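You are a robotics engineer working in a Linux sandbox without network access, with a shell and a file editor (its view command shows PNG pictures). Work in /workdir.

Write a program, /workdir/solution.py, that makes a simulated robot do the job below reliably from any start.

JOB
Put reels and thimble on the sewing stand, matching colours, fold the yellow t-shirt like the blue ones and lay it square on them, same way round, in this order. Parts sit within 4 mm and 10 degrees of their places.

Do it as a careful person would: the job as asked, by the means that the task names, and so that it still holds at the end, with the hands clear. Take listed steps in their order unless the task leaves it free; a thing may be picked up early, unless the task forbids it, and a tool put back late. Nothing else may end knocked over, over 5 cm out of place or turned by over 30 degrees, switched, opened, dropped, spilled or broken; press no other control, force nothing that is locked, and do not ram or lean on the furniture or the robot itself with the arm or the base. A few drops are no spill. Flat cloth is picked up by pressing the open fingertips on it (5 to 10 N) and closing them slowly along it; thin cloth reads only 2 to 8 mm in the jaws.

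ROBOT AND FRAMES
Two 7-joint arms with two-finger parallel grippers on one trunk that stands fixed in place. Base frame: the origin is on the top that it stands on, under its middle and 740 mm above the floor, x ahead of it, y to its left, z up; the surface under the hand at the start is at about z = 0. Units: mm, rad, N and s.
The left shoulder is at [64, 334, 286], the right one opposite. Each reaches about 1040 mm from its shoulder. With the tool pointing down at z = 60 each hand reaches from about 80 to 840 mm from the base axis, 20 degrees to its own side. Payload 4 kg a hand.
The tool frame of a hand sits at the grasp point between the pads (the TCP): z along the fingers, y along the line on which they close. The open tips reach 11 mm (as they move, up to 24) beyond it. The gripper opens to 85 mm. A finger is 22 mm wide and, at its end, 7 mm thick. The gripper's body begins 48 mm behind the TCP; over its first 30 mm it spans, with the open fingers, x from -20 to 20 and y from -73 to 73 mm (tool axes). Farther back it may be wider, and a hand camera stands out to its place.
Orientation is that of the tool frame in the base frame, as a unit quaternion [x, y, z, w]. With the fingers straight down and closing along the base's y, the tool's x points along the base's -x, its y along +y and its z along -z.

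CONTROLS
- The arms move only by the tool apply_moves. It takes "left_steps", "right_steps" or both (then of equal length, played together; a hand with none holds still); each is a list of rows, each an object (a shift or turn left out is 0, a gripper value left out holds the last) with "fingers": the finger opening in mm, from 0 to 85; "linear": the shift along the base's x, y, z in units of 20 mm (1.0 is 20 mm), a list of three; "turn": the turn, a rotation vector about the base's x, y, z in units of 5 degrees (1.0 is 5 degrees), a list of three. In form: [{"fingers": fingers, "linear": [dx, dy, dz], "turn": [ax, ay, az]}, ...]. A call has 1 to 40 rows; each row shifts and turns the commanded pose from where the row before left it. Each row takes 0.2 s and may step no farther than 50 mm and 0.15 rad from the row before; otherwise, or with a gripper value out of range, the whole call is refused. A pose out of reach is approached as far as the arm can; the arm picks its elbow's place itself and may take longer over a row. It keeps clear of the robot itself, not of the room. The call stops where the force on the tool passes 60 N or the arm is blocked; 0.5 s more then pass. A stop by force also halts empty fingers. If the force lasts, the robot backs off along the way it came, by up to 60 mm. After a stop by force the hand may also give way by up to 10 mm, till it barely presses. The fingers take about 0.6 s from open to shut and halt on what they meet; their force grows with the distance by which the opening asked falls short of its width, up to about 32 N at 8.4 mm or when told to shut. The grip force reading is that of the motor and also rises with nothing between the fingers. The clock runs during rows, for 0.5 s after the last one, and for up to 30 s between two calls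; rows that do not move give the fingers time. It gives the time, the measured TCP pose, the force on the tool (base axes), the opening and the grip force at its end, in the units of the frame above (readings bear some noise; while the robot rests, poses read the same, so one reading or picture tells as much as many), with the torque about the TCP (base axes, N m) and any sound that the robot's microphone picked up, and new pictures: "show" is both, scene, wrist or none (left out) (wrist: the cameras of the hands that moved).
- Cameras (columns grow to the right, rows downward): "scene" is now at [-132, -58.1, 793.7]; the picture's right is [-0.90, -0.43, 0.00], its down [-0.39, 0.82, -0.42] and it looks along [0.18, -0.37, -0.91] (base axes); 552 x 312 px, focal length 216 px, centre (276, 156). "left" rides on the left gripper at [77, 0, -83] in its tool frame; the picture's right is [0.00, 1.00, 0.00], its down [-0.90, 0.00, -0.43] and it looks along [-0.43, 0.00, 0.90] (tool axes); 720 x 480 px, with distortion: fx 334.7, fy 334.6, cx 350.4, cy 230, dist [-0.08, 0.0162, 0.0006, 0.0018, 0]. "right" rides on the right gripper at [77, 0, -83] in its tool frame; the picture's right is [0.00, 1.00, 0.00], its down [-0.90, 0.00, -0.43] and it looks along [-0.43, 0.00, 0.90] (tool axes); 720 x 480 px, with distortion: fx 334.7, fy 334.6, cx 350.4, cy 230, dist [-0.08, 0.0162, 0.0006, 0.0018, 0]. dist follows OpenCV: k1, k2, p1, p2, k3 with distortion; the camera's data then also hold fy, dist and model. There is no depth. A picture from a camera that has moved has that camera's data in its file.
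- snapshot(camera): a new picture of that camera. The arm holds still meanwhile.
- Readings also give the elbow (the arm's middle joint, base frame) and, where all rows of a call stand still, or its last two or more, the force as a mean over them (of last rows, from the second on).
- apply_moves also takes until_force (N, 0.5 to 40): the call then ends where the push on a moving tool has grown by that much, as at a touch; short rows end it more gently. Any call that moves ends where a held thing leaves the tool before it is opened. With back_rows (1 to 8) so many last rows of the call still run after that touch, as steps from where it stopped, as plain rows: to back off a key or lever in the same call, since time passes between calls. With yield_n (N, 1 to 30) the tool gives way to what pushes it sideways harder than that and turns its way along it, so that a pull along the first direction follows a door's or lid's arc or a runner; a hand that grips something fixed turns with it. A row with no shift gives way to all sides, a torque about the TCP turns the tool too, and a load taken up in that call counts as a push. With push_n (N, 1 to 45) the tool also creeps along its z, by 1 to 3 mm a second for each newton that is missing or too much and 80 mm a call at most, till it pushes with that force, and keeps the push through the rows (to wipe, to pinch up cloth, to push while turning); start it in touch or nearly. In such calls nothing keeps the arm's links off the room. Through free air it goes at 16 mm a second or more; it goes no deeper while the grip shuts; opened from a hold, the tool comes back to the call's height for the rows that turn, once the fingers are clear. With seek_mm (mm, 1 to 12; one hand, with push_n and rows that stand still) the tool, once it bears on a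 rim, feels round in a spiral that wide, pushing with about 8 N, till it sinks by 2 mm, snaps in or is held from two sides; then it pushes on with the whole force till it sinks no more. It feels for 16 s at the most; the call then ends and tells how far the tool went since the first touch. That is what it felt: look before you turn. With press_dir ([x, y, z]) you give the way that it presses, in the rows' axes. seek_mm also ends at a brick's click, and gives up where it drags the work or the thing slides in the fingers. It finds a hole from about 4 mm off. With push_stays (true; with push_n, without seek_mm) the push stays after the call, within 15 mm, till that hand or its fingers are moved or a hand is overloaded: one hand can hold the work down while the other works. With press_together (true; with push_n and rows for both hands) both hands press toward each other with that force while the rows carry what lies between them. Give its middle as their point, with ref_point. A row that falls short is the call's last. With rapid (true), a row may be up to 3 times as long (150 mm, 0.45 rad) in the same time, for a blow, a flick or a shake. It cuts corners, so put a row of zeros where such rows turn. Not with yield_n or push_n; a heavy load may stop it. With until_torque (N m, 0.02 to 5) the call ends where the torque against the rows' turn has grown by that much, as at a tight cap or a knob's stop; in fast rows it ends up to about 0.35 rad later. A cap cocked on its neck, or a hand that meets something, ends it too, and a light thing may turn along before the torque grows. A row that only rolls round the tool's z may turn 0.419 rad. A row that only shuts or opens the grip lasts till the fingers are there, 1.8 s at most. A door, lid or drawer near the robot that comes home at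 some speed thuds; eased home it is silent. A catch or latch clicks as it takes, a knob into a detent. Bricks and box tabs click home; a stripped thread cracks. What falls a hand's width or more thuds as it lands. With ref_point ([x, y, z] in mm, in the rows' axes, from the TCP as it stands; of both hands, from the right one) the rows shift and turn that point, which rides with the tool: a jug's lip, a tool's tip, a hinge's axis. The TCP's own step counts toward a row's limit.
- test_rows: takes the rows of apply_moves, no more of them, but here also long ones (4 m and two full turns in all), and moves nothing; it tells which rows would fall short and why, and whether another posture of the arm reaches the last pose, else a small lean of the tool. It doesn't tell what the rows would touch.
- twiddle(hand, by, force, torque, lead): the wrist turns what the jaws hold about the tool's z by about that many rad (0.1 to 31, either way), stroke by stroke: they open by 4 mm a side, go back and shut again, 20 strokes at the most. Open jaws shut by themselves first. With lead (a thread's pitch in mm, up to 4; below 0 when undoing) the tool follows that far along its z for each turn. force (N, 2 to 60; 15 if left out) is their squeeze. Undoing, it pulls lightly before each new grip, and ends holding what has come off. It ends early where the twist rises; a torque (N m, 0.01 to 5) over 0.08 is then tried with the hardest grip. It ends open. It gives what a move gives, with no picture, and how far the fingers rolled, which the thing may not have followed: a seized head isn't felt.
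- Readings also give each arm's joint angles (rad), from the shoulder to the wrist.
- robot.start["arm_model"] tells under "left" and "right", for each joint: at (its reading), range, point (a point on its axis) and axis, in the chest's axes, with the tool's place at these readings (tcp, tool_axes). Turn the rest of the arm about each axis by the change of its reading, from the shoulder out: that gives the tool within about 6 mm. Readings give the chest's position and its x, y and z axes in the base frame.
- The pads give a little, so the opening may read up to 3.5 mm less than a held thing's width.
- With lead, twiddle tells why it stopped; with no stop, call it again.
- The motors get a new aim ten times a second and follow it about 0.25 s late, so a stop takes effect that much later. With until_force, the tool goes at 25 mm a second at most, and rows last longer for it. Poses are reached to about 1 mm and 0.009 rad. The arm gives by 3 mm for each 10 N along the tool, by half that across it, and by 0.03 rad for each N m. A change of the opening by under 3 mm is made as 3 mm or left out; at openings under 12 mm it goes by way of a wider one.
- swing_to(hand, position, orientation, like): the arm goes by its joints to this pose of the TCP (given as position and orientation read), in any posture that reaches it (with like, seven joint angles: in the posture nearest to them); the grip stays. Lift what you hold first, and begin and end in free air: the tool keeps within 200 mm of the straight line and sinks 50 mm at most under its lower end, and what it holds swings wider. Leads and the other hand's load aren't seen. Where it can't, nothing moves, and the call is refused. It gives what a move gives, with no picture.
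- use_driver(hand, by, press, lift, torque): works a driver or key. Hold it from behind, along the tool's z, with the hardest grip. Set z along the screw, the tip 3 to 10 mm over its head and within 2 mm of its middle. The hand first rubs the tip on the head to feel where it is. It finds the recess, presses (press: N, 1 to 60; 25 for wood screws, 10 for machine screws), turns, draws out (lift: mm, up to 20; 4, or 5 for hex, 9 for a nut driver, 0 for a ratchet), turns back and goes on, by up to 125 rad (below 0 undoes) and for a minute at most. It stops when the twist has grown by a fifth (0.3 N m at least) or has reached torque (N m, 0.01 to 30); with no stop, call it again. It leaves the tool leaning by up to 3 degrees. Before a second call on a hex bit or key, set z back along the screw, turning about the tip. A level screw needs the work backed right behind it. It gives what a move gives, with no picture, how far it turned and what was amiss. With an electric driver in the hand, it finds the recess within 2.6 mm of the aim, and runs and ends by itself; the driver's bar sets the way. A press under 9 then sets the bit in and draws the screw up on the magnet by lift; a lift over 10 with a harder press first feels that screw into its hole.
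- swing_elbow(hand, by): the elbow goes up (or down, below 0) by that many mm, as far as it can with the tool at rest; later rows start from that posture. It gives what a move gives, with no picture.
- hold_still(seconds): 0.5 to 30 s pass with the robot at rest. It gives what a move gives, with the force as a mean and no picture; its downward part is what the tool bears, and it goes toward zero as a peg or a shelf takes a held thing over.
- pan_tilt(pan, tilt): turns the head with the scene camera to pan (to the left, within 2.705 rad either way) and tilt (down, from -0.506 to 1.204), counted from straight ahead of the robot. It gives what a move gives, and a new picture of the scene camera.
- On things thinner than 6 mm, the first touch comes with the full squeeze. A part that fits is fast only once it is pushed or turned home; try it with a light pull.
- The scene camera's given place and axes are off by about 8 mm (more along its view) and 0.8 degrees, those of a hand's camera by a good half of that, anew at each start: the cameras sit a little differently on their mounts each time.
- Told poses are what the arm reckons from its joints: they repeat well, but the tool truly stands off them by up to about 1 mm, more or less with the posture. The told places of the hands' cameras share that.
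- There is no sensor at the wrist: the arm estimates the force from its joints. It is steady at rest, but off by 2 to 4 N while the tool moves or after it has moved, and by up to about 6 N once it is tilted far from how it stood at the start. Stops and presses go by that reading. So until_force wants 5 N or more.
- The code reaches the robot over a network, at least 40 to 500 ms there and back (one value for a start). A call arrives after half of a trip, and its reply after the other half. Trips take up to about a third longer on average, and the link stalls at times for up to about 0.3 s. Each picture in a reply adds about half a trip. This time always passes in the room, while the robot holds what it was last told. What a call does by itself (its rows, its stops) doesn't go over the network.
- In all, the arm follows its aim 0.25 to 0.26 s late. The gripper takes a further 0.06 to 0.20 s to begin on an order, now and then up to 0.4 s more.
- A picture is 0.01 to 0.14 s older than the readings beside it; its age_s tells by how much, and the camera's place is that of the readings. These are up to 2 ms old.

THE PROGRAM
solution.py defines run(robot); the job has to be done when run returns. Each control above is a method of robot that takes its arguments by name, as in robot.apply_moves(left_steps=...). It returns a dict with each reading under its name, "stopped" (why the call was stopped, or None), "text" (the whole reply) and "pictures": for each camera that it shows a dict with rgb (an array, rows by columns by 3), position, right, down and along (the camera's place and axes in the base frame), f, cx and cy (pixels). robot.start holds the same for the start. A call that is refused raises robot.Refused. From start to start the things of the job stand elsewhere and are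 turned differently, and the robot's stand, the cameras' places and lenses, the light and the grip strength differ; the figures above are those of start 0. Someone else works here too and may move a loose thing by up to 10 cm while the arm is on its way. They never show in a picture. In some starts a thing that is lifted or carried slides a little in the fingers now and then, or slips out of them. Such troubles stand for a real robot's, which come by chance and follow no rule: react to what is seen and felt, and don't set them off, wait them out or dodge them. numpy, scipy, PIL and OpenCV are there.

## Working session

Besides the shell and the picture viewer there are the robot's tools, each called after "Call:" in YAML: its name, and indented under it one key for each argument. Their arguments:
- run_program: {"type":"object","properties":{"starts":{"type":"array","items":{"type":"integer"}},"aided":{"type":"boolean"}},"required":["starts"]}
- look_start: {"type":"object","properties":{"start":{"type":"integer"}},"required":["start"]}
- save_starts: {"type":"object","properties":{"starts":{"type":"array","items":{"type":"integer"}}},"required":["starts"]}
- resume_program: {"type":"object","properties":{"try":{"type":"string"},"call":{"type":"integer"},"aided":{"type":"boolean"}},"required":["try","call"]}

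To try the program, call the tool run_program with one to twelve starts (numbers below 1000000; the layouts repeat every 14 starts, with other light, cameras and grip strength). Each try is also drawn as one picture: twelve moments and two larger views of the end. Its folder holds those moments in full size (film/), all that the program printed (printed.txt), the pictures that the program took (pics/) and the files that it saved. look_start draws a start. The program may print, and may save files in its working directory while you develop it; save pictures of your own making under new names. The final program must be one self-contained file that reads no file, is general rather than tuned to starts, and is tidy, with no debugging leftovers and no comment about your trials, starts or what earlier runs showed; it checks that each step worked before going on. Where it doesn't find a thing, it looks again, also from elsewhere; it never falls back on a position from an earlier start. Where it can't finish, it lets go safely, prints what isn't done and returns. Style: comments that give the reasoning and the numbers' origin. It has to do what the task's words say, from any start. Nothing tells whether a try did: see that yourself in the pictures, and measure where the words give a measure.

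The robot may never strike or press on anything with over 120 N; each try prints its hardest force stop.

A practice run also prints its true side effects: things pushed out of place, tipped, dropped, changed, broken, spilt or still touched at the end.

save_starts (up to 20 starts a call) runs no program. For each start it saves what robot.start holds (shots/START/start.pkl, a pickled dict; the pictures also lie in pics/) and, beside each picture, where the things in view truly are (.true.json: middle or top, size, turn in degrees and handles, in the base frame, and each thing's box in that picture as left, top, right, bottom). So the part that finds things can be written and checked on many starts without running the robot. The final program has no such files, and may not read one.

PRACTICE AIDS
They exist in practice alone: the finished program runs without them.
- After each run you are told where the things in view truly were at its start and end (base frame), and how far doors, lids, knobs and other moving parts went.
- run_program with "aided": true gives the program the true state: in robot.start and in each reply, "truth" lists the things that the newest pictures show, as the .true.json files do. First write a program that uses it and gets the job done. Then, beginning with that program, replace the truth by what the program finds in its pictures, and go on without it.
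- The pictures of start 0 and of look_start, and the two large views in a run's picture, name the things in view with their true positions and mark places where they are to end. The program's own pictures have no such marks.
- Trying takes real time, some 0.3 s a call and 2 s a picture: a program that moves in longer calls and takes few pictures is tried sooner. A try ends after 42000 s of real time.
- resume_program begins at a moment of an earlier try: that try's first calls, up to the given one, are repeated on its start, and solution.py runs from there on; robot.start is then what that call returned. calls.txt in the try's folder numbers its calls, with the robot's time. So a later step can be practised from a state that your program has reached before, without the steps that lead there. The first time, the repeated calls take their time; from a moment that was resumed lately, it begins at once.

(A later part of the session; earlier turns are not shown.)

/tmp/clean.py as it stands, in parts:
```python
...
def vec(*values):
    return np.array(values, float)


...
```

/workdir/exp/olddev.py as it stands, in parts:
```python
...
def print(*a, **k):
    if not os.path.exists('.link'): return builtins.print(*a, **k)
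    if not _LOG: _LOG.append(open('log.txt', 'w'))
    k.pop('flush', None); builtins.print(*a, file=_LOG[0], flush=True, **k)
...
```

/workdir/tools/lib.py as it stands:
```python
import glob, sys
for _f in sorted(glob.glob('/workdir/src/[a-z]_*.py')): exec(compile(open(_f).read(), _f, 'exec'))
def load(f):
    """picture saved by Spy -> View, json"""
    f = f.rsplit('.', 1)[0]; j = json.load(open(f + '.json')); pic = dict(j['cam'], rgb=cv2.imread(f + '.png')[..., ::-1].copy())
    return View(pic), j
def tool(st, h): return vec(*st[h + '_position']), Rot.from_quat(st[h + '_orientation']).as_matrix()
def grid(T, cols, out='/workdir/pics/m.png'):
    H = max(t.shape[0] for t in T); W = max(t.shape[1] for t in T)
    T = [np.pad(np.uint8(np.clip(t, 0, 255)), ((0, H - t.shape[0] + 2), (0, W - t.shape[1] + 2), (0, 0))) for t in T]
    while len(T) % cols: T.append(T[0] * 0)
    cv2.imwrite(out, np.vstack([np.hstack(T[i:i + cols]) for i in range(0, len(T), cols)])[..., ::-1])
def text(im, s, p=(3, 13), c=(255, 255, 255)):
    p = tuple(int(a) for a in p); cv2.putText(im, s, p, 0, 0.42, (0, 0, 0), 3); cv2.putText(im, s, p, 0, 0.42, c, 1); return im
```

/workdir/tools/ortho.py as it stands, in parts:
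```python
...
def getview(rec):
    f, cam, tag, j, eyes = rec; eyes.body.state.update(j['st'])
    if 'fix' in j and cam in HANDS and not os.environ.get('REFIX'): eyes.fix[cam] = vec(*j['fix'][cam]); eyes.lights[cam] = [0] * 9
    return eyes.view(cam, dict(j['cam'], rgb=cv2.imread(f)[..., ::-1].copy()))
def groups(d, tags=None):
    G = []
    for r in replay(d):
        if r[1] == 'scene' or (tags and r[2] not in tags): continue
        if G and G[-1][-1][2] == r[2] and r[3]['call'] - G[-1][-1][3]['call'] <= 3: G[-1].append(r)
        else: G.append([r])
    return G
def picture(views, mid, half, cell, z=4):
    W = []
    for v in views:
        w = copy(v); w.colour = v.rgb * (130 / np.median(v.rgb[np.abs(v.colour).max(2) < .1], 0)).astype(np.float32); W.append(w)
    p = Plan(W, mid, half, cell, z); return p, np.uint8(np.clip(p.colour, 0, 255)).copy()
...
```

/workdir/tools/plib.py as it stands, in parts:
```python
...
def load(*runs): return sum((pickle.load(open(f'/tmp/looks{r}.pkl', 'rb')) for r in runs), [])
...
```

View /workdir/pics/m.png

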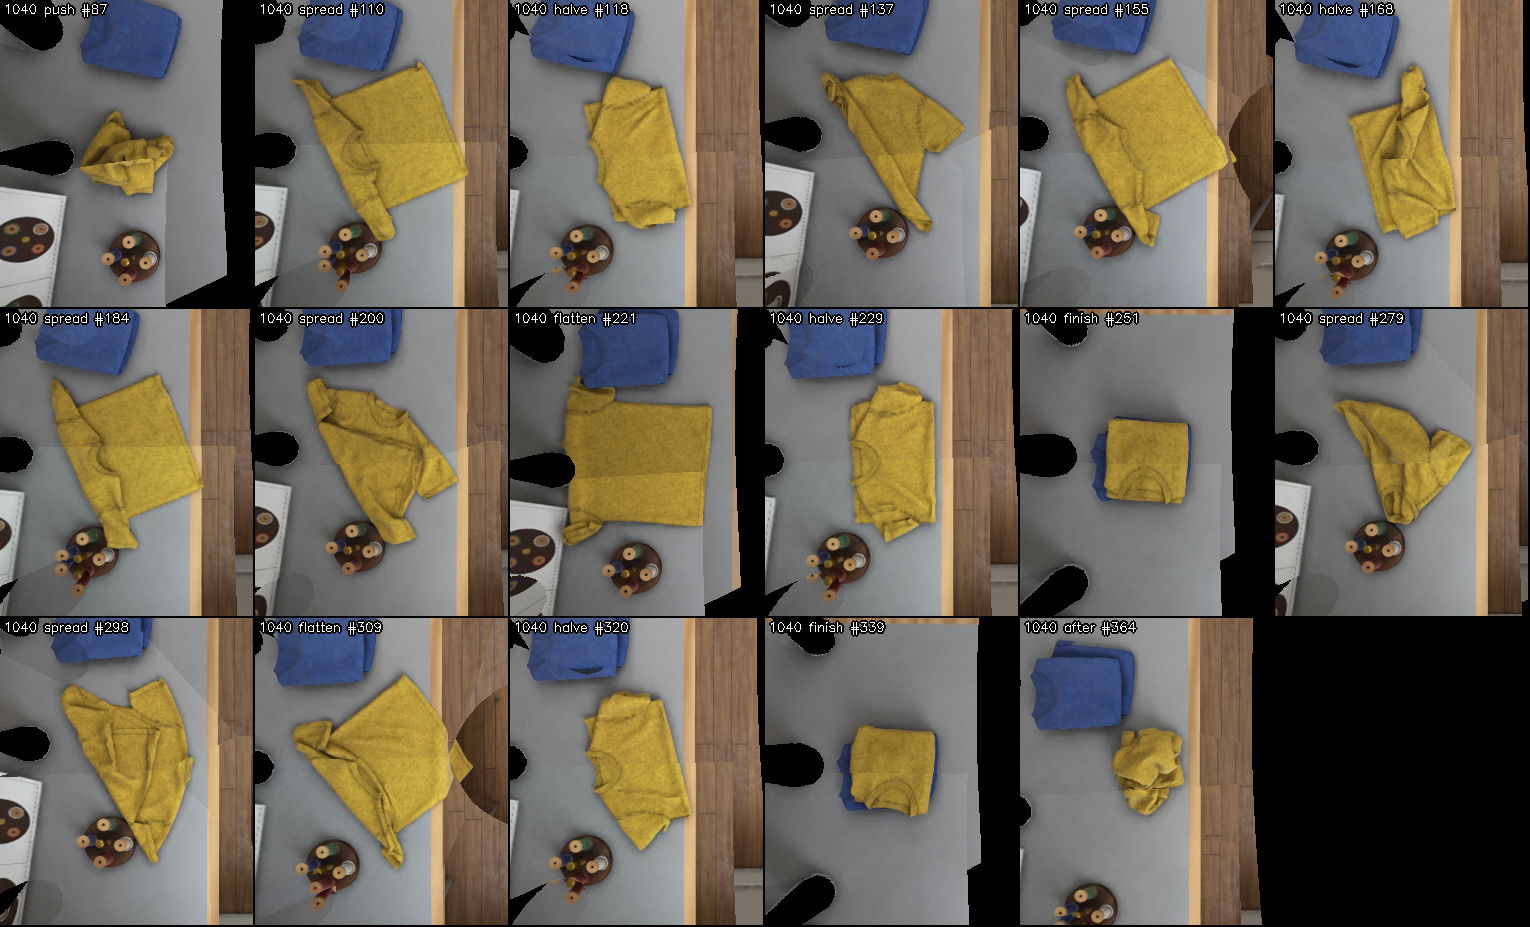

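```bash
cd /workdir; cat tools/moved.py | cut -c1-250; python3 - <<'E'
import json,glob
last=None
for f in sorted(glob.glob('/workdir/runs/030_start1040/v*.json')):
    j=json.load(open(f)); t=j['truth'].get('folded blue t-shirt')
    print(f[-30:], j['call'], t and (t['centre'])) if t!=last else None; last=t
E
sed -n 119,200p runs/030_start1040/log.txt | cut -c1-260
```

```text
import sys,glob,json,numpy as np
for run in sys.argv[1:]:
    for d in sorted(glob.glob(f'runs/{run}_start*/'), key=lambda d:int(d.split('start')[1][:-1])%14):
        F=sorted(glob.glob(d+'v*.json')); first={}; ev=[]; last={}
        for f in F:
            j=json.load(open(f))
            for n,t in j['truth'].items():
                if 'centre' not in t or 'yellow t' in n: continue
                c=np.array(t['centre'],float); y=t.get('turn_deg',t.get('yaw_deg',0)) or 0
                first.setdefault(n,(c,y))
                if n in last and (np.linalg.norm(c-last[n][0])>6 or ('reel' not in n and 'thimble' not in n and abs((y-last[n][1]+90)%180-90)>4)):
                    if not(('reel' in n or 'thimble' in n) and n not in [e[0] for e in ev] and ev.append((n,None)) is None): ev.append((n,f"#{j['call']}:{f.split('_')[-1][:-5]} {n[:12]} {np.int_(c-first[n][0]).tolist()} {round(y-first[n][1])}"))
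                    last[n]=(c,y)
                last.setdefault(n,(c,y))
        print(d[5:-1],int(d.split('start')[1][:-1])%14,'; '.join(e[1] for e in ev if e[1]))
   STAGE push 269
   PUSH right [ 4.4 -1.1 -0. ] 4.01
#87 overlook 15 t207 +9.3 r7 l:[325,-184,381] w85.1 F[-0.6,0.6,-0.5] q[1.2,0.7,0.2,0.6,-0.1,1.8,-1.0] r:[325,-463,380] w85.1 F[-0.1,0.4,0.5] q[-0.4,0.2,-0.0,1.4,0.1,1.9,0.4]  
#87 pic v030_right_push
#87 pic v031_left_push
   STAGE grab 276
#88 make_way 8 t210 +3.0 r2 r:[339,-682,380] w85.1 F[-0.7,-1.0,0.3] q[-0.7,0.3,0.3,1.2,-0.1,1.6,0.1]  
#89 approach 6 t212 +2.0 r2 l:[262,-337,178] w45.1 F[0.1,0.4,-0.3] q[1.3,1.1,0.2,0.4,-0.2,1.6,-1.2]  
#90 grab 3 t213 +1.3 r10 l:[262,-338,67] w45.1 F[-0.4,0.5,0.6] q[1.3,1.2,0.2,0.6,-0.2,1.4,-1.2]  
#91 grab 11 t216 +2.8 r62 l:[263,-342,42] w46.1 F[-1.1,0.4,4.3] q[1.3,1.2,0.2,0.7,-0.2,1.3,-1.2] stopped in row 10 (left hand): TOUCH 
#92 grab 1 t219 +2.8 r99 l:[264,-343,44] w8.3 F[0.6,-0.4,6.8] q[1.3,1.2,0.2,0.7,-0.2,1.3,-1.2]  
#93 trail 5 t221 +1.8 r50 l:[262,-340,254] w7.7 F[-0.6,0.3,-1.9] q[1.3,1.0,0.2,0.4,-0.2,1.6,-1.2]  
#94 trail 7 t224 +3.4 r73 l:[398,-265,258] w7.7 F[0.3,1.0,-0.1] q[1.1,1.0,0.2,0.4,-0.2,1.7,-1.0] r:[424,-506,258] w85.1 F[-0.2,-0.6,0.7] q[-0.5,0.3,-0.0,1.7,0.0,1.2,0.4]  
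#95 trail 6 t226 +2.2 r56 l:[394,-493,370] w7.0 F[-0.1,2.2,-0.7] q[1.2,1.0,0.2,0.4,-0.2,1.0,-1.1] r:[448,-754,347] w85.1 F[-0.6,0.4,-0.1] q[-0.8,0.7,0.1,0.8,-0.1,1.7,0.9]  
#96 trail 13 t230 +3.7 r87 l:[398,-33,188] w6.7 F[0.5,-0.3,-0.7] q[0.9,0.5,0.2,1.5,-0.1,1.1,-0.7] r:[448,-424,237] w85.1 F[0.8,-0.1,0.7] q[-0.3,0.3,-0.0,1.8,0.0,1.1,0.2]  
#96 pic v032_right_trail
#96 pic v033_left_trail
#97 pinch 8 t233 +2.9 r65 r:[320,-214,57] w29.4 F[-0.5,0.0,-0.1] q[0.3,0.5,-0.0,2.3,-0.0,0.4,-0.8]  
#98 pinch 12 t241 +7.9 r222 r:[321,-214,34] w3.5 F[-0.9,-0.1,-0.2] q[0.3,0.5,-0.0,2.4,-0.0,0.3,-0.8]  
   STAGE spread 1004
#99 trail 8 t244 +2.6 r62 l:[423,-105,257] w6.7 F[-0.9,0.1,-0.6] q[1.0,0.7,0.2,1.1,-0.1,1.4,-0.8] r:[402,-344,347] w3.5 F[-0.2,1.2,0.3] q[-0.1,0.2,-0.1,1.5,0.0,1.6,0.0]  
#100 trail 7 t246 +3.0 r46 l:[449,145,346] w85.1 F[-0.2,0.6,0.1] q[0.6,0.3,0.3,1.4,-0.1,1.5,-0.4] r:[397,-108,547] w3.5 F[-0.8,-1.0,-0.4] q[0.3,0.2,-0.2,0.8,-0.0,2.0,-0.6]  
#101 trail 15 t251 +4.7 r74 l:[449,-183,238] w85.1 F[-0.7,0.7,-0.6] q[1.0,0.9,0.2,0.7,-0.1,1.6,-0.9] r:[398,-573,186] w3.5 F[0.5,0.9,0.8] q[-0.6,0.4,0.1,1.8,-0.0,1.0,0.7]  
#101 pic v034_right_trail
#101 pic v035_left_trail
#102 pinch 5 t254 +3.0 r49 l:[436,-160,57] w30.4 F[0.4,1.1,0.4] q[1.0,1.0,0.2,1.1,-0.2,1.1,-0.7]  
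#103 pinch 12 t258 +3.8 r71 l:[437,-160,34] w2.9 F[-0.6,-0.8,-0.8] q[1.0,1.0,0.2,1.1,-0.2,1.0,-0.7]  
#104 spread 8 t261 +2.6 r51 l:[399,-101,373] w2.9 F[-0.5,0.5,-0.4] q[1.0,0.6,0.2,0.8,-0.1,1.7,-0.8] r:[400,-508,373] w3.5 F[-0.2,0.5,-0.7] q[-0.4,0.2,0.1,1.4,-0.0,1.6,0.5]  
#105 stretch 20 t265 +4.1 r76 l:[398,-48,371] w2.9 F[0.4,-3.3,-0.7] q[0.9,0.5,0.2,1.0,-0.1,1.6,-0.8] r:[400,-562,371] w3.8 F[0.0,4.4,0.0] q[-0.5,0.3,0.1,1.3,-0.0,1.6,0.6] stopped in row 16 (left hand): TOUCH 
   LENGTH 513
   SITE [41.6 48.9 32.9 32.  33.9 19.  11.9 20.8 17.4 16.2 16.2 27.6  5.6  7.  17.2 11.2 14.8 15.   7.9  6.6  6.9] 5.7 [ 263.5 -374.5   68.     0.5  244.6    0.     0. ]
#106 lay 8 t272 +7.3 r131 l:[485,11,362] w2.6 F[0.6,-0.6,-1.6] q[0.8,0.5,0.3,1.0,-0.2,1.7,-1.0] r:[701,-427,363] w3.5 F[0.4,1.2,1.2] q[-0.1,0.8,-0.0,0.4,0.0,1.8,0.6]  
#107 lay 19 t277 +5.4 r109 l:[152,-156,86] w2.6 F[1.7,-0.1,-0.9] q[1.5,0.7,0.2,1.6,-0.2,0.8,-1.7] r:[373,-593,85] w3.2 F[-1.3,2.0,0.1] q[-0.7,0.5,-0.0,1.9,0.0,0.6,1.1]  
#108 let_go 1 t279 +1.5 r26 l:[152,-155,86] w29.4 F[-0.1,0.1,-0.6] q[1.5,0.7,0.2,1.6,-0.2,0.8,-1.7] r:[373,-593,85] w30.4 F[-0.6,1.0,0.3] q[-0.7,0.5,-0.0,1.9,0.0,0.6,1.1]  
#109 let_go 3 t280 +1.5 r4 l:[152,-156,166] w29.4 F[-0.2,0.7,-0.8] q[1.5,0.6,0.2,1.6,-0.1,1.0,-1.7] r:[373,-594,165] w30.4 F[0.2,0.0,-0.2] q[-0.7,0.4,-0.0,1.9,0.0,0.9,1.1]  
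#110 overlook 9 t284 +3.5 r4 l:[470,-172,380] w85.1 F[0.9,-0.4,-0.8] q[0.9,0.8,0.2,0.4,-0.1,1.8,-0.9] r:[471,-452,381] w85.1 F[0.7,-0.1,1.1] q[-0.3,0.3,-0.0,1.3,0.0,1.6,0.3]  
#110 pic v036_right_spread
#110 pic v037_left_spread
   HALVED 0.69 316.0 2.0
   COLLAR [ 282.3 -506.4  124.6] 0.54 0.000;
   HEM [ 498.  -244.2  113.9] 0.77 109324.0
   STAGE halve 1715
   OPTION [ 488.5 -329.5   90. ] [1.1 1.  3.1]
   OPTION [ 488.5 -314.5  103.4] [1.3 0.3 3.3]
   OPTION [ 488.5 -359.5   76.6] [1.9 0.6 2.4]
   OPTION [ 458.5 -299.5  116.7] [2.7 0.3 1.9]
   CHOSEN 4.9 [-1.6 -1.6] [ 488.5 -314.5    0.2]
#111 take 14 t302 +18.6 r12 l:[239,-193,217] w30.1 F[-0.6,0.3,-0.4] q[1.2,0.6,-0.0,1.2,0.0,1.3,-0.1] r:[358,-470,217] w30.4 F[0.8,0.2,0.8] q[-0.3,0.2,0.2,1.9,-0.0,1.1,-0.7]  
#112 pinch 5 t304 +1.9 r2 l:[243,-203,57] w30.1 F[-0.5,0.4,-0.4] q[1.2,0.9,-0.0,1.4,0.0,0.9,-0.1] r:[351,-459,56] w30.4 F[-0.2,0.7,0.9] q[-0.3,0.5,0.1,2.3,-0.1,0.4,-0.6]  
#113 pinch 12 t312 +8.0 r182 l:[243,-204,34] w3.2 F[0.3,0.9,-1.0] q[1.2,0.9,-0.0,1.4,0.1,0.8,-0.1] r:[351,-459,34] w3.2 F[-0.2,-1.2,0.3] q[-0.4,0.6,0.1,2.3,-0.2,0.3,-0.6]  
#114 lay 11 t316 +3.2 r123 l:[202,-241,248] w3.2 F[1.3,1.1,-1.0] q[1.3,0.7,-0.1,1.0,0.0,1.4,-0.0] r:[268,-513,248] w2.9 F[0.7,-0.4,0.3] q[-0.5,0.2,0.4,1.9,-0.1,1.4,-0.4]  
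#115 lay 13 t320 +4.2 r201 l:[457,-181,40] w3.2 F[0.0,0.1,-0.6] q[0.9,1.1,-0.1,1.0,0.1,1.1,0.4] r:[520,-448,40] w2.9 F[-0.5,-0.1,0.2] q[-0.1,0.7,0.2,1.8,-0.2,0.7,-0.9]  
#116 let_go 1 t321 +1.3 r43 l:[456,-181,40] w30.1 F[0.1,0.1,-0.5] q[0.9,1.1,-0.1,1.0,0.1,1.1,0.4] r:[520,-448,40] w30.1 F[-0.3,0.0,0.2] q[-0.1,0.7,0.2,1.8,-0.2,0.7,-0.9]  
#117 let_go 3 t323 +2.1 r14 l:[457,-181,120] w30.1 F[-0.4,0.4,-0.3] q[0.9,1.0,-0.1,0.9,0.1,1.3,0.4] r:[520,-448,120] w30.1 F[0.2,0.0,1.0] q[-0.1,0.6,0.2,1.7,-0.2,0.9,-0.9]  
#118 overlook 11 t326 +3.0 r4 l:[486,-194,381] w85.1 F[-0.8,1.2,-1.7] q[0.9,0.8,0.2,0.4,-0.1,1.7,-0.9] r:[486,-474,381] w85.1 F[0.4,0.7,-0.2] q[-0.4,0.3,-0.0,1.2,0.0,1.6,0.3]  
#118 pic v038_right_halve
#118 pic v039_left_halve
   HALVED 0.81 209.0 2.0 0.004 -7.5
   COLLAR [ 287.6 -351.4  102.9] 1.07 0.002; [ 319.2 -448.1  115.1] 0.93 0.001; [ 299.  -185.4   52.9] 0.73 -0.006; [ 266.4 -259.6  100.3] 0.70 -0.005; [ 500.1 -334.8  278.4] 0.63 -0.000; [ 486.6 -280.3  289.7] 0.55 0.001;
   STAGE flatten 2309
   CUFFS -1 {'left': [-176, -56], 'right': [171, -70]}
#119 approach 13 t332 +5.7 r4 l:[408,-506,172] w29.4 F[0.4,1.0,0.2] q[1.0,1.3,-0.3,0.4,-0.1,0.8,0.6]  
#120 pinch 4 t334 +1.6 r6 l:[408,-508,53] w29.4 F[0.0,1.4,0.9] q[1.0,1.4,-0.3,0.4,-0.1,0.7,0.6]  
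#121 pinch 12 t342 +8.9 r179 l:[409,-508,36] w3.5 F[0.2,1.2,0.5] q[1.0,1.5,-0.4,0.4,-0.1,0.7,0.6]  
   STAGE spread 2497
#122 raise_elbow:swing_elbow 0 t344 +1.9 r36 l:[409,-508,36] w3.5 F[0.3,2.2,-0.1] q[1.1,1.4,-0.0,0.4,-0.5,0.7,0.8]  ['left hand out of reach, approached as far as the arm can: row 1']
#123 trail 13 t348 +3.5 r56 l:[397,-261,347] w3.2 F[-1.5,0.5,-0.8] q[1.2,0.9,0.5,0.4,-0.4,1.7,-0.9] r:[424,-504,257] w85.1 F[0.7,0.9,-0.1] q[-0.5,0.3,-0.0,1.7,0.0,1.2,0.4]  
#124 raise_elbow:swing_elbow 0 t349 +1.1 r12 l:[397,-262,347] w3.2 F[-0.7,0.1,-1.3] q[1.2,0.9,0.5,0.4,-0.4,1.7,-0.9]  ['left hand out of reach, approached as far as the arm can: row 1']
#125 trail 8 t352 +3.4 r44 l:[392,-491,537] w3.2 F[0.9,3.1,0.9] q[1.3,0.9,0.5,0.4,-0.6,0.9,-1.0] r:[448,-754,347] w85.1 F[0.3,-0.8,0.0] q[-0.8,0.7,0.1,0.8,-0.1,1.7,0.9]  
#126 raise_elbow:swing_elbow 0 t354 +1.2 r18 l:[392,-491,537] w3.2 F[0.7,3.1,0.8] q[1.3,0.9,0.5,0.4,-0.6,0.9,-1.0]  ['left hand out of reach, approached as far as the arm can: row 1']
#127 trail 15 t357 +3.9 r62 l:[399,-34,186] w3.2 F[0.5,0.3,-1.7] q[1.2,0.6,0.6,1.5,-0.3,1.1,-0.5] r:[450,-425,237] w85.1 F[0.5,-0.3,0.7] q[-0.3,0.3,-0.0,1.7,0.0,1.1,0.2]  
#127 pic v040_right_trail
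#127 pic v041_left_trail
#128 pinch 5 t360 +2.1 r33 r:[408,-370,57] w30.1 F[1.0,0.3,0.7] q[-0.2,0.5,-0.0,2.2,0.0,0.5,0.1]  
#129 pinch 12 t363 +3.6 r60 r:[408,-371,35] w2.6 F[0.6,0.4,0.8] q[-0.2,0.6,-0.0,2.2,0.1,0.4,0.1]  
#130 raise_elbow:swing_elbow 0 t365 +1.5 r24 l:[399,-34,186] w3.2 F[0.1,0.7,-0.8] q[1.1,0.6,0.4,1.5,-0.2,1.1,-0.6]  ['left hand out of reach, approached as far as the arm can: row 1']
#131 spread 8 t367 +2.5 r40 l:[399,-141,372] w3.2 F[0.1,1.2,-1.2] q[1.1,0.7,0.4,0.6,-0.3,1.9,-0.8] r:[400,-469,372] w2.6 F[0.5,-0.1,0.1] q[-0.4,0.2,-0.0,1.4,0.0,1.6,0.4]  
#132 stretch 30 t372 +5.4 r78 l:[399,-62,372] w3.2 F[1.2,-3.1,-1.0] q[1.1,0.5,0.4,1.0,-0.2,1.7,-0.7] r:[400,-549,370] w2.6 F[-0.3,3.4,-0.4] q[-0.6,0.3,0.0,1.3,0.0,1.7,0.6] stopped in row 23 (left hand): TOUCH 
   LENGTH 487
   SITE [36.9 45.5 34.5 28.4 31.5 21.3 11.1 19.1 17.7 13.3 15.2 23.2  5.8  6.2 17.6 11.5 13.3 14.8  8.1  6.6  6.8] 5.9 [ 263.5 -374.5   68.     0.5  231.3    0.     0. ]
#133 lay 8 t379 +6.4 r93 l:[491,0,362] w2.9 F[0.0,-2.2,-0.6] q[0.9,0.6,0.5,0.9,-0.3,1.7,-1.0] r:[697,-414,363] w2.6 F[-0.6,1.5,0.1] q[-0.1,0.8,-0.1,0.4,0.1,1.8,0.6]  
#134 lay 19 t384 +4.7 r66 l:[158,-168,84] w2.9 F[1.6,-0.6,-1.1] q[1.6,0.7,0.4,1.6,-0.3,0.9,-1.6] r:[366,-582,85] w2.6 F[-0.7,1.8,0.0] q[-0.8,0.5,-0.1,2.0,0.1,0.6,1.1]  
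```

```bash
cd /workdir; cat > /tmp/pile.py <<'E'
__name__='x'
exec(open('/workdir/tools/ortho.py').read())
d=f'/workdir/runs/{sys.argv[1]}'; mid=vec(*eval(sys.argv[2]),0); T=[]
for g in groups(d):
    if g[0][2] in ('explore','insert') or int(os.path.basename(g[0][0])[1:4])<int(sys.argv[3]) or int(os.path.basename(g[0][0])[1:4])>int(sys.argv[4]): continue
    V=[getview(r) for r in g]
    p,im=picture(V,mid,vec(220,220),1.7,25); im=im[::-1].copy()
    for k in range(0,im.shape[0],30): im[k,::30]=255
    T.append(text(im,f"{os.path.basename(g[0][0])[:4]} {g[0][2]} #{g[0][3]['call']}"))
grid(T,6)
E
python3 /tmp/pile.py 030_start1040 260,-60 50 69; sed -n 296,350p runs/030_start1040/log.txt | cut -c1-230 | grep -v pic | sed -E 's/ q\[[^]]*\]//g'
```

```text
   STAGE spread 4477
#188 trail 6 t588 +2.1 r14 r:[519,-418,260] w1.9 F[0.0,0.2,-0.2]  
#189 trail 4 t590 +1.8 r11 l:[424,-104,257] w85.1 F[0.0,0.9,-1.2] r:[402,-345,346] w1.9 F[-1.0,-0.6,-0.7]  
#190 trail 7 t592 +2.2 r12 l:[448,146,347] w85.1 F[0.2,-0.1,-1.6] r:[398,-106,547] w1.9 F[-0.8,-0.9,-0.3]  
#191 trail 15 t596 +4.6 r32 l:[450,-184,237] w85.1 F[0.1,-0.4,-0.2] r:[399,-574,188] w1.9 F[0.4,0.5,-0.7]  
#192 pinch 6 t599 +2.3 r18 l:[328,-146,61] w30.1 F[-0.1,0.1,9.4]  
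#193 pinch 12 t603 +4.4 r43 l:[327,-145,30] w2.6 F[0.2,0.5,-2.0]  
#194 spread 8 t606 +3.1 r26 l:[399,-92,371] w2.6 F[0.1,0.1,-1.3] r:[399,-517,371] w1.9 F[0.2,0.1,-0.9]  
#195 stretch 17 t611 +4.4 r37 l:[398,-31,371] w2.6 F[0.8,-3.0,-0.8] r:[400,-578,371] w1.9 F[0.4,4.1,-1.4] stopped in row 17 (left hand): TOUCH 
   LENGTH 546
   SITE [46.3 48.5 31.3 38.1 35.  17.7 14.  22.6 15.5 16.5 16.9 27.4  5.6  8.6 16.6 10.8 14.7 15.6  8.3  6.6  7.2] 5.7 [ 263.5 -374.5   68.     0.5  261.2    0.     0. ]
#196 lay 8 t617 +6.7 r69 l:[477,26,362] w2.6 F[0.1,-1.1,-0.7] r:[709,-440,362] w1.9 F[-0.4,2.5,-1.3]  
#197 lay 19 t622 +4.6 r50 l:[146,-142,85] w2.6 F[1.8,-0.6,-0.9] r:[380,-609,85] w1.9 F[-0.8,1.8,0.6]  
#198 let_go 1 t624 +1.9 r15 l:[145,-141,86] w30.4 F[0.2,0.6,0.1] r:[380,-610,85] w30.1 F[-0.8,0.3,1.0]  
#199 let_go 3 t625 +1.6 r1 l:[145,-141,166] w30.4 F[0.2,-0.7,-2.0] r:[380,-610,166] w30.1 F[0.7,-0.4,0.1]  
#200 overlook 9 t628 +2.9 r3 l:[471,-172,380] w85.1 F[-0.4,1.8,-0.4] r:[471,-452,381] w85.1 F[-0.1,-0.3,-0.6]  
#201 overlook 2 t630 +1.9 r2 l:[400,-222,381] w85.1 F[-0.2,0.3,-1.9] r:[400,-503,380] w85.1 F[0.0,0.7,0.1]  
   HALVED 0.49 230.0 14.0
   COLLAR [ 334.4 -216.   331.8] 1.62 0.038; [ 323.3 -211.3  335. ] 1.00 0.001; [ 411.8 -276.2  314.5] 0.75 0.004; [ 404.8 -268.4  316.9] 0.59 0.004;
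   HEM [ 423.7 -280.2  124.7] 0.29 82620.0
   STAGE flatten 4818
   CUFFS 1 {'left': [201, -64], 'right': [-194, -41]}
   CHOSEN 3.1 -2.12
#202 take 11 t637 +6.9 r6 l:[529,-214,338] w30.4 F[-1.1,1.5,0.8] r:[369,-459,337] w29.4 F[-0.3,0.4,0.2]  
#203 take 10 t640 +2.9 r2 l:[708,-263,268] w30.4 F[0.0,1.4,0.5] r:[365,-323,270] w29.4 F[1.5,-0.3,-1.0]  
#204 take 10 t643 +3.1 r2 l:[484,-358,214] w30.4 F[1.9,0.9,0.5] r:[142,-152,215] w29.4 F[0.1,0.8,0.1]  
#205 raise_elbow:swing_elbow 0 t645 +1.7 r1 l:[484,-358,213] w30.4 F[2.0,0.5,-0.3]  ['left hand out of reach, approached as far as the arm can: row 1']
#206 raise_elbow:swing_elbow 0 t646 +1.4 r1 r:[143,-152,214] w29.4 F[0.0,1.0,0.0]  ['right hand out of reach, approached as far as the arm can: row 1']
#207 pinch 5 t648 +2.1 r2 l:[487,-357,52] w30.4 F[0.9,0.1,0.0] r:[145,-157,56] w29.4 F[0.6,0.4,-0.4]  
#208 pinch 12 t656 +8.1 r133 l:[487,-357,35] w3.5 F[2.1,0.9,-2.0] r:[146,-157,37] w2.6 F[1.1,-0.6,-0.4]  
#209 raise_elbow:swing_elbow 0 t658 +1.7 r32 l:[487,-357,35] w3.5 F[2.1,0.8,-0.3]  ['left hand out of reach, approached as far as the arm can: row 1']
#210 flatten 14 t662 +4.0 r59 l:[595,-126,313] w3.2 F[-0.3,0.5,-2.1] r:[282,-339,311] w2.6 F[1.1,0.9,-0.9]  
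#211 raise_elbow:swing_elbow 0 t664 +1.9 r22 r:[282,-339,311] w2.6 F[-0.4,1.0,-1.3]  ['right hand out of reach, approached as far as the arm can: row 1']
#212 flatten 13 t668 +3.5 r44 l:[398,-111,372] w3.2 F[1.0,0.2,-0.7] r:[402,-487,368] w2.6 F[1.5,1.0,0.1]  
#213 stretch 22 t670 +2.6 r33 l:[399,-84,373] w3.5 F[0.1,-2.9,-1.3] r:[402,-515,368] w2.6 F[1.5,5.8,-0.9] stopped in row 9 (left hand): TOUCH 
   LENGTH 441
   SITE [17.4 11.1 19.  10.7 12.2  6.6  5.9 16.3 11.9 11.3  5.3 12.   7.4  8.1] 6.6 [ 128.5 -329.5   68.     0.   208.5    0.     0. ]
#214 raise_elbow:swing_elbow 0 t674 +4.2 r52 r:[401,-514,368] w2.6 F[0.9,6.0,-0.5]  ['right hand out of reach, approached as far as the arm can: row 1']
#215 lay 4 t676 +1.7 r20 l:[526,-117,400] w3.2 F[-0.1,-1.2,-1.3] r:[524,-529,397] w2.6 F[1.1,1.4,0.4]  
#216 lay 20 t681 +4.9 r62 l:[128,-121,86] w3.2 F[1.4,-0.2,-0.6] r:[137,-534,83] w2.6 F[1.6,2.0,-0.4]  
#217 let_go 1 t682 +1.6 r18 l:[128,-121,86] w30.4 F[1.2,0.4,-0.3] r:[137,-534,83] w30.4 F[1.6,1.4,-0.3]  
#218 let_go 3 t684 +1.5 r10 l:[129,-121,166] w30.4 F[-0.4,0.9,-2.3] r:[163,-522,155] w30.4 F[1.4,2.1,-1.0]  
#219 overlook 9 t687 +2.7 r18 l:[206,-144,237] w85.1 F[0.2,1.0,-1.9] r:[229,-505,230] w85.1 F[0.7,1.3,0.6]  
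#220 overlook 8 t689 +2.4 r18 l:[284,-167,308] w85.1 F[-0.3,1.3,-1.1] r:[295,-488,306] w85.1 F[0.5,0.8,-0.8]  
#221 overlook 8 t692 +2.4 r21 l:[361,-190,380] w85.1 F[0.7,0.7,-0.6] r:[361,-470,380] w85.1 F[-0.4,0.2,0.4]  
   HALVED 0.92 350.0 2.0
   COLLAR [ 149.6 -120.6  356. ] 0.76 0.015; [  82.1 -364.5  105.4] 0.65 -0.006; [  76.8 -243.    75.4] 0.62 -0.001; [ 308.  -160.2  349.6] 0.56 -0.000;
```

View /workdir/pics/m.png

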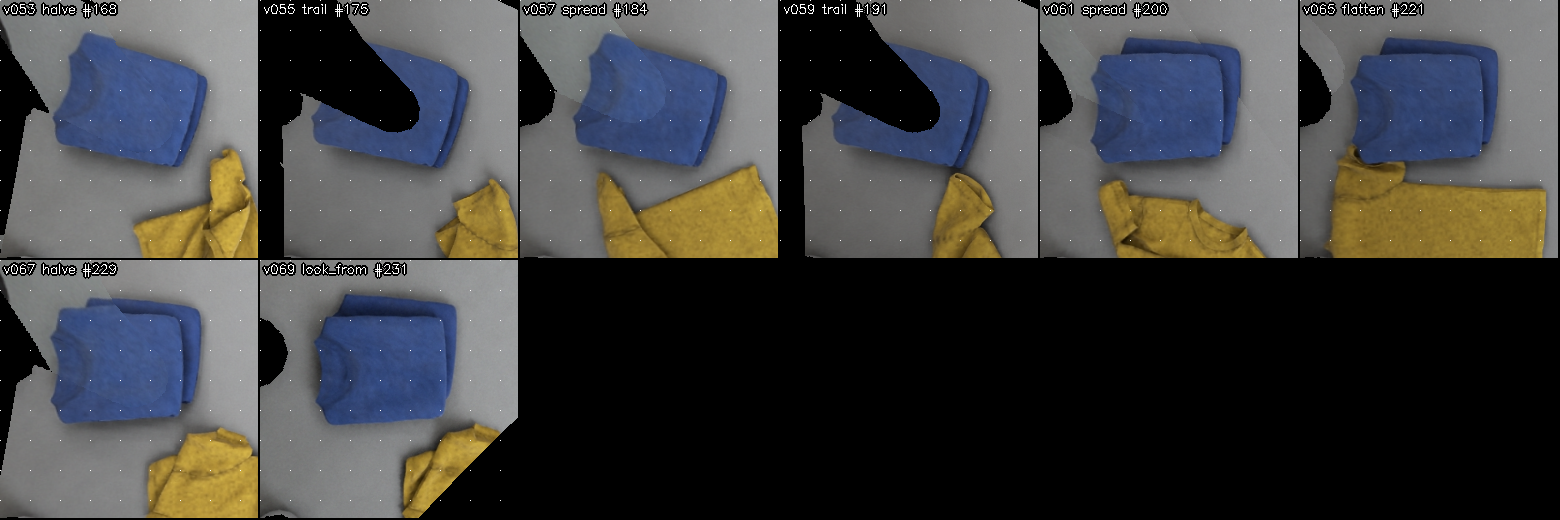

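```bash
cd /workdir; cat tools/bias.py | cut -c1-300; python3 tools/bias.py 030 | cut -c1-200;  python3 tools/bias.py 028 | cut -c1-200; python3 - <<'E'
import json,glob
f=sorted(glob.glob('/workdir/runs/02[67]_start*/v*_end.json'))[-1]
j=json.load(open(f)); print(f, j['truth']['yellow t-shirt'], j['truth'].get('folded blue t-shirt'), j.get('pile'))
E
```

```text
import sys,glob,re,numpy as np
np.set_printoptions(precision=1,suppress=True,linewidth=200)
def arr(s): return np.array([float(x) for x in s.split()])
R=[]
for run in sys.argv[1:]:
    for d in sorted(glob.glob(f'runs/{run}_start*')):
        st=''
        for l in open(d+'/log.txt'):
            if 'STAGE' in l: st=l.split()[1]; prm=l if st=='finish' else prm if st=='pat' else ''
            if l.startswith('   PILE'): pile=arr(re.findall(r'\[([^\]]*)\]',l)[0])
            if l.startswith('   HALVED'): hv=l.split()[1:]
            if l.startswith('   CHOSEN') and st=='finish':
                a=[arr(x) for x in re.findall(r'\[([^\]]*)\]',l)]; e=a[2][:2]-pile[:2]; t=np.radians(pile[2]); side=np.sign(e@[np.cos(t),np.sin(t)]); cost=l.split()[1]; yaws=a[0]; ang=a[2][2]
            if l.startswith('   EDGES'):
                E=arr(re.findall(r'\[([^\]]*)\]',l)[0]); first,last=(E[0],E[2]) if side>0 else (-E[2],-E[0])
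                o=re.findall(r"'open': (\d+)",prm)
                print(d[5:],st,'side',side,'open',o,'first',first,'last',last,'bottom',E[1],'top',E[3],'cost',cost,'yaws',yaws,'ang',ang,'len',hv[1],'x',hv[-1])
                if st=='finish': R.append((first,last,E[1],E[3]))
R=np.array(R); print(np.median(R,0),R.mean(0),R.std(0))
030_start1036 finish side -1.0 open [] first -6.2 last -3.1 bottom 8.3 top 7.2 cost 2.4 yaws [ 1.6 -1.6] ang 1.2 len 207.0 x 24.0
030_start1036 finish side -1.0 open [] first -6.8 last -6.5 bottom 2.8 top 7.5 cost 1.5 yaws [ 1.6 -1.6] ang 1.2 len 215.0 x 16.5
030_start1036 pat side -1.0 open [] first -9.9 last -5.6 bottom -1.5 top 6.3 cost 1.5 yaws [ 1.6 -1.6] ang 1.2 len 215.0 x 16.5
030_start1037 finish side -1.0 open [] first -2.3 last -2.2 bottom -3.1 top 2.5 cost 1.2 yaws [ 1.6 -1.6] ang 1.4 len 214.0 x 12.0
030_start1037 pat side -1.0 open [] first -3.5 last 1.7 bottom -2.2 top -0.3 cost 1.2 yaws [ 1.6 -1.6] ang 1.4 len 214.0 x 12.0
030_start1038 finish side -1.0 open [] first -9.5 last 1.4 bottom -3.3 top -1.7 cost 3.0 yaws [ 1.6 -1.6] ang 1.8 len 207.0 x -1.5
030_start1040 finish side 1.0 open [] first -0.5 last -1.4 bottom -0.3 top 7.1 cost 8.1 yaws [ 1.6 -1.6] ang 3.1 len 208.0 x 3.0
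030_start1040 finish side 1.0 open [] first 1.7 last 3.9 bottom -3.3 top 0.7 cost 4.9 yaws [ 1.6 -1.6] ang -0.1 len 212.0 x 24.0
030_start1041 finish side -1.0 open [] first -8.1 last 1.4 bottom -6.5 top 4.1 cost 7.6 yaws [ 1.6 -1.6] ang -1.5 len 220.0 x 12.0
030_start1041 pat side -1.0 open [] first -9.6 last 5.0 bottom -7.7 top 6.2 cost 7.6 yaws [ 1.6 -1.6] ang -1.5 len 220.0 x 12.0
030_start1043 finish side 1.0 open [] first -3.1 last -0.7 bottom -1.9 top 0.3 cost 5.8 yaws [ 1.6 -1.6] ang -1.3 len 201.0 x -10.5
030_start1043 pat side 1.0 open [] first -5.2 last 1.9 bottom -2.7 top -0.7 cost 5.8 yaws [ 1.6 -1.6] ang -1.3 len 201.0 x -10.5
030_start1044 finish side 1.0 open [] first -0.8 last -1.3 bottom -14.2 top -9.0 cost 4.6 yaws [1.6 1.6] ang -1.8 len 221.0 x 10.5
030_start1044 pat side 1.0 open [] first -6.2 last 5.0 bottom -13.6 top -7.7 cost 4.6 yaws [1.6 1.6] ang -1.8 len 221.0 x 10.5
030_start1046 finish side -1.0 open [] first -11.1 last -3.1 bottom 5.5 top 10.1 cost 11.0 yaws [-1.6 -1.6] ang 1.2 len 212.0 x 6.0
030_start1047 finish side 1.0 open [] first 2.7 last -1.0 bottom -5.8 top -0.2 cost 7.2 yaws [ 1.6 -1.6] ang -1.5 len 212.0 x 13.5
030_start1047 pat side 1.0 open [] first 1.5 last 2.6 bottom -6.2 top -2.2 cost 7.2 yaws [ 1.6 -1.6] ang -1.5 len 212.0 x 13.5
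030_start1048 finish side -1.0 open [] first -9.3 last -2.8 bottom 4.1 top 7.2 cost 1.6 yaws [ 1.6 -1.6] ang 2.1 len 209.0 x 19.5
030_start1048 pat side -1.0 open [] first -12.4 last -2.2 bottom 3.2 top 6.3 cost 1.6 yaws [ 1.6 -1.6] ang 2.1 len 209.0 x 19.5
030_start1049 finish side 1.0 open [] first 1.9 last 0.5 bottom -1.0 top 6.0 cost 1.1 yaws [ 1.6 -1.6] ang 1.3 len 207.0 x -12.0
030_start1049 pat side 1.0 open [] first 0.5 last 2.7 bottom -0.6 top 5.3 cost 1.1 yaws [ 1.6 -1.6] ang 1.3 len 207.0 x -12.0
030_start1057 finish side 1.0 open [] first -2.8 last 3.2 bottom -8.3 top -2.7 cost 5.0 yaws [ 1.6 -1.6] ang -1.3 len 216.0 x -4.5
030_start1057 pat side 1.0 open [] first -4.3 last 5.9 bottom -9.7 top -2.4 cost 5.0 yaws [ 1.6 -1.6] ang -1.3 len 216.0 x -4.5
[-3.  -1.1 -2.5  3.3] [-3.9 -0.8 -1.9  2.8] [4.5 2.7 5.7 5. ]
028_start1008 finish side 1.0 open [] first -8.7 last 4.2 bottom -4.5 top 7.1 cost 2.3 yaws [ 1.6 -1.6] ang 1.2 len 214.0 x 15.0
028_start1008 pat side 1.0 open [] first -10.6 last 4.2 bottom -4.3 top 6.9 cost 2.3 yaws [ 1.6 -1.6] ang 1.2 len 214.0 x 15.0
028_start1009 finish side 1.0 open [] first 0.3 last -0.0 bottom -3.9 top 0.1 cost 2.1 yaws [ 1.6 -1.6] ang 1.5 len 211.0 x 12.0
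028_start1009 pat side 1.0 open [] first -2.9 last 2.0 bottom -4.8 top -0.0 cost 2.1 yaws [ 1.6 -1.6] ang 1.5 len 211.0 x 12.0
028_start1010 finish side -1.0 open [] first -7.3 last -2.9 bottom 12.3 top 11.6 cost 3.4 yaws [ 1.6 -1.6] ang 1.8 len 208.0 x -9.0
028_start1011 finish side 1.0 open [] first 4.1 last -1.2 bottom -2.7 top 1.4 cost 2.9 yaws [ 1.6 -1.6] ang 1.5 len 206.0 x 24.0
028_start1011 pat side 1.0 open [] first 2.7 last 4.2 bottom -3.2 top 0.7 cost 2.9 yaws [ 1.6 -1.6] ang 1.5 len 206.0 x 24.0
028_start1012 finish side 1.0 open [] first 0.6 last -6.7 bottom 1.9 top 8.4 cost 1.7 yaws [ 1.6 -1.6] ang 1.3 len 209.0 x 10.5
028_start1012 pat side 1.0 open [] first -0.5 last -4.9 bottom 1.4 top 8.5 cost 1.7 yaws [ 1.6 -1.6] ang 1.3 len 209.0 x 10.5
028_start1013 finish side -1.0 open [] first -5.2 last 1.9 bottom 2.8 top 2.5 cost 5.7 yaws [ 1.6 -1.6] ang -1.4 len 216.0 x 0.0
028_start1013 pat side -1.0 open [] first -7.2 last 5.3 bottom 2.0 top 3.7 cost 5.7 yaws [ 1.6 -1.6] ang -1.4 len 216.0 x 0.0
028_start1014 finish side -1.0 open [] first -5.8 last 0.7 bottom -7.0 top 0.1 cost 2.5 yaws [ 1.6 -1.6] ang 1.0 len 216.0 x 4.5
028_start1014 pat side -1.0 open [] first -8.9 last 2.2 bottom -4.6 top -0.9 cost 2.5 yaws [ 1.6 -1.6] ang 1.0 len 216.0 x 4.5
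028_start1015 finish side -1.0 open [] first 0.2 last 14.3 bottom -23.2 top -49.1 cost 5.3 yaws [-1.6 -1.6] ang -1.3 len 207.0 x -3.0
028_start1015 finish side -1.0 open [] first -7.7 last -41.4 bottom -5.2 top -117.1 cost 3.0 yaws [-1.6 -1.6] ang 1.8 len 212.0 x 19.5
028_start1015 finish side -1.0 open [] first -6.2 last 8.6 bottom -21.4 top -26.8 cost 6.1 yaws [-1.6 -1.6] ang -1.4 len 209.0 x -4.5
028_start1015 finish side 1.0 open [] first 14.3 last 14.1 bottom -15.3 top -61.5 cost 8.2 yaws [1.6 1.6] ang 1.8 len 216.0 x 12.0
028_start1017 finish side 1.0 open [] first -5.7 last 0.6 bottom 0.4 top 5.0 cost 1.1 yaws [ 1.6 -1.6] ang 1.2 len 208.0 x -10.5
028_start1017 pat side 1.0 open [] first -8.8 last 2.3 bottom 0.5 top 4.1 cost 1.1 yaws [ 1.6 -1.6] ang 1.2 len 208.0 x -10.5
028_start1018 finish side 1.0 open [] first -15.3 last 13.3 bottom -4.2 top 11.5 cost 12.2 yaws [1.6 1.6] ang -1.9 len 220.0 x 6.0
028_start1018 finish side 1.0 open [] first -12.9 last 12.2 bottom 3.1 top 9.1 cost 11.2 yaws [1.6 1.6] ang -1.9 len 216.0 x 18.0
028_start1018 pat side 1.0 open [] first -12.4 last 15.4 bottom 3.4 top 9.9 cost 11.2 yaws [1.6 1.6] ang -1.9 len 216.0 x 18.0
028_start1019 finish side 1.0 open [] first -2.8 last -2.3 bottom -5.7 top -0.5 cost 6.1 yaws [1.6 1.6] ang -1.5 len 211.0 x 1.5
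028_start1019 pat side 1.0 open [] first -4.6 last 1.8 bottom -5.2 top -0.3 cost 6.1 yaws [1.6 1.6] ang -1.5 len 211.0 x 1.5
028_start1029 finish side -1.0 open [] first 3.6 last 17.0 bottom -8.1 top -1.1 cost 6.9 yaws [-1.6 -1.6] ang -1.3 len 212.0 x -7.5
028_start1029 pat side -1.0 open [] first 2.0 last 19.2 bottom -6.7 top -1.1 cost 6.9 yaws [-1.6 -1.6] ang -1.3 len 212.0 x -7.5
[-5.5  1.3 -4.3  0.8] [ -3.4   2.   -5.  -12.5] [ 7.  13.3  8.8 34.1]
/workdir/runs/027_start94/v106_left_end.json {'name': 'yellow t-shirt', 'centre': [256.0, 526.0, 52.0], 'corners': [[131.0, 454.0, 55.0], [325.0, 412.0, 57.0], [358.0, 609.0, 50.0], [183.0, 641.0, 44.0]], 'top_z': 74.0, 'own_corners': [[169.0, 541.0, 43.0], [181.0, 564.0, 43.0], [231.0, 512.0, 43.0], [243.0, 568.0, 52.0]], 'lies_open': 0.3, 'neck': [140.0, 539.0, 43.0]} {'name': 'folded blue t-shirt', 'centre': [251.0, 524.0, 31.0], 'size': [189.0, 229.0, 21.0], 'yaw': 71.0, 'tilt': 0, 'foot_top_z': [21.0, 42.0]} None
```

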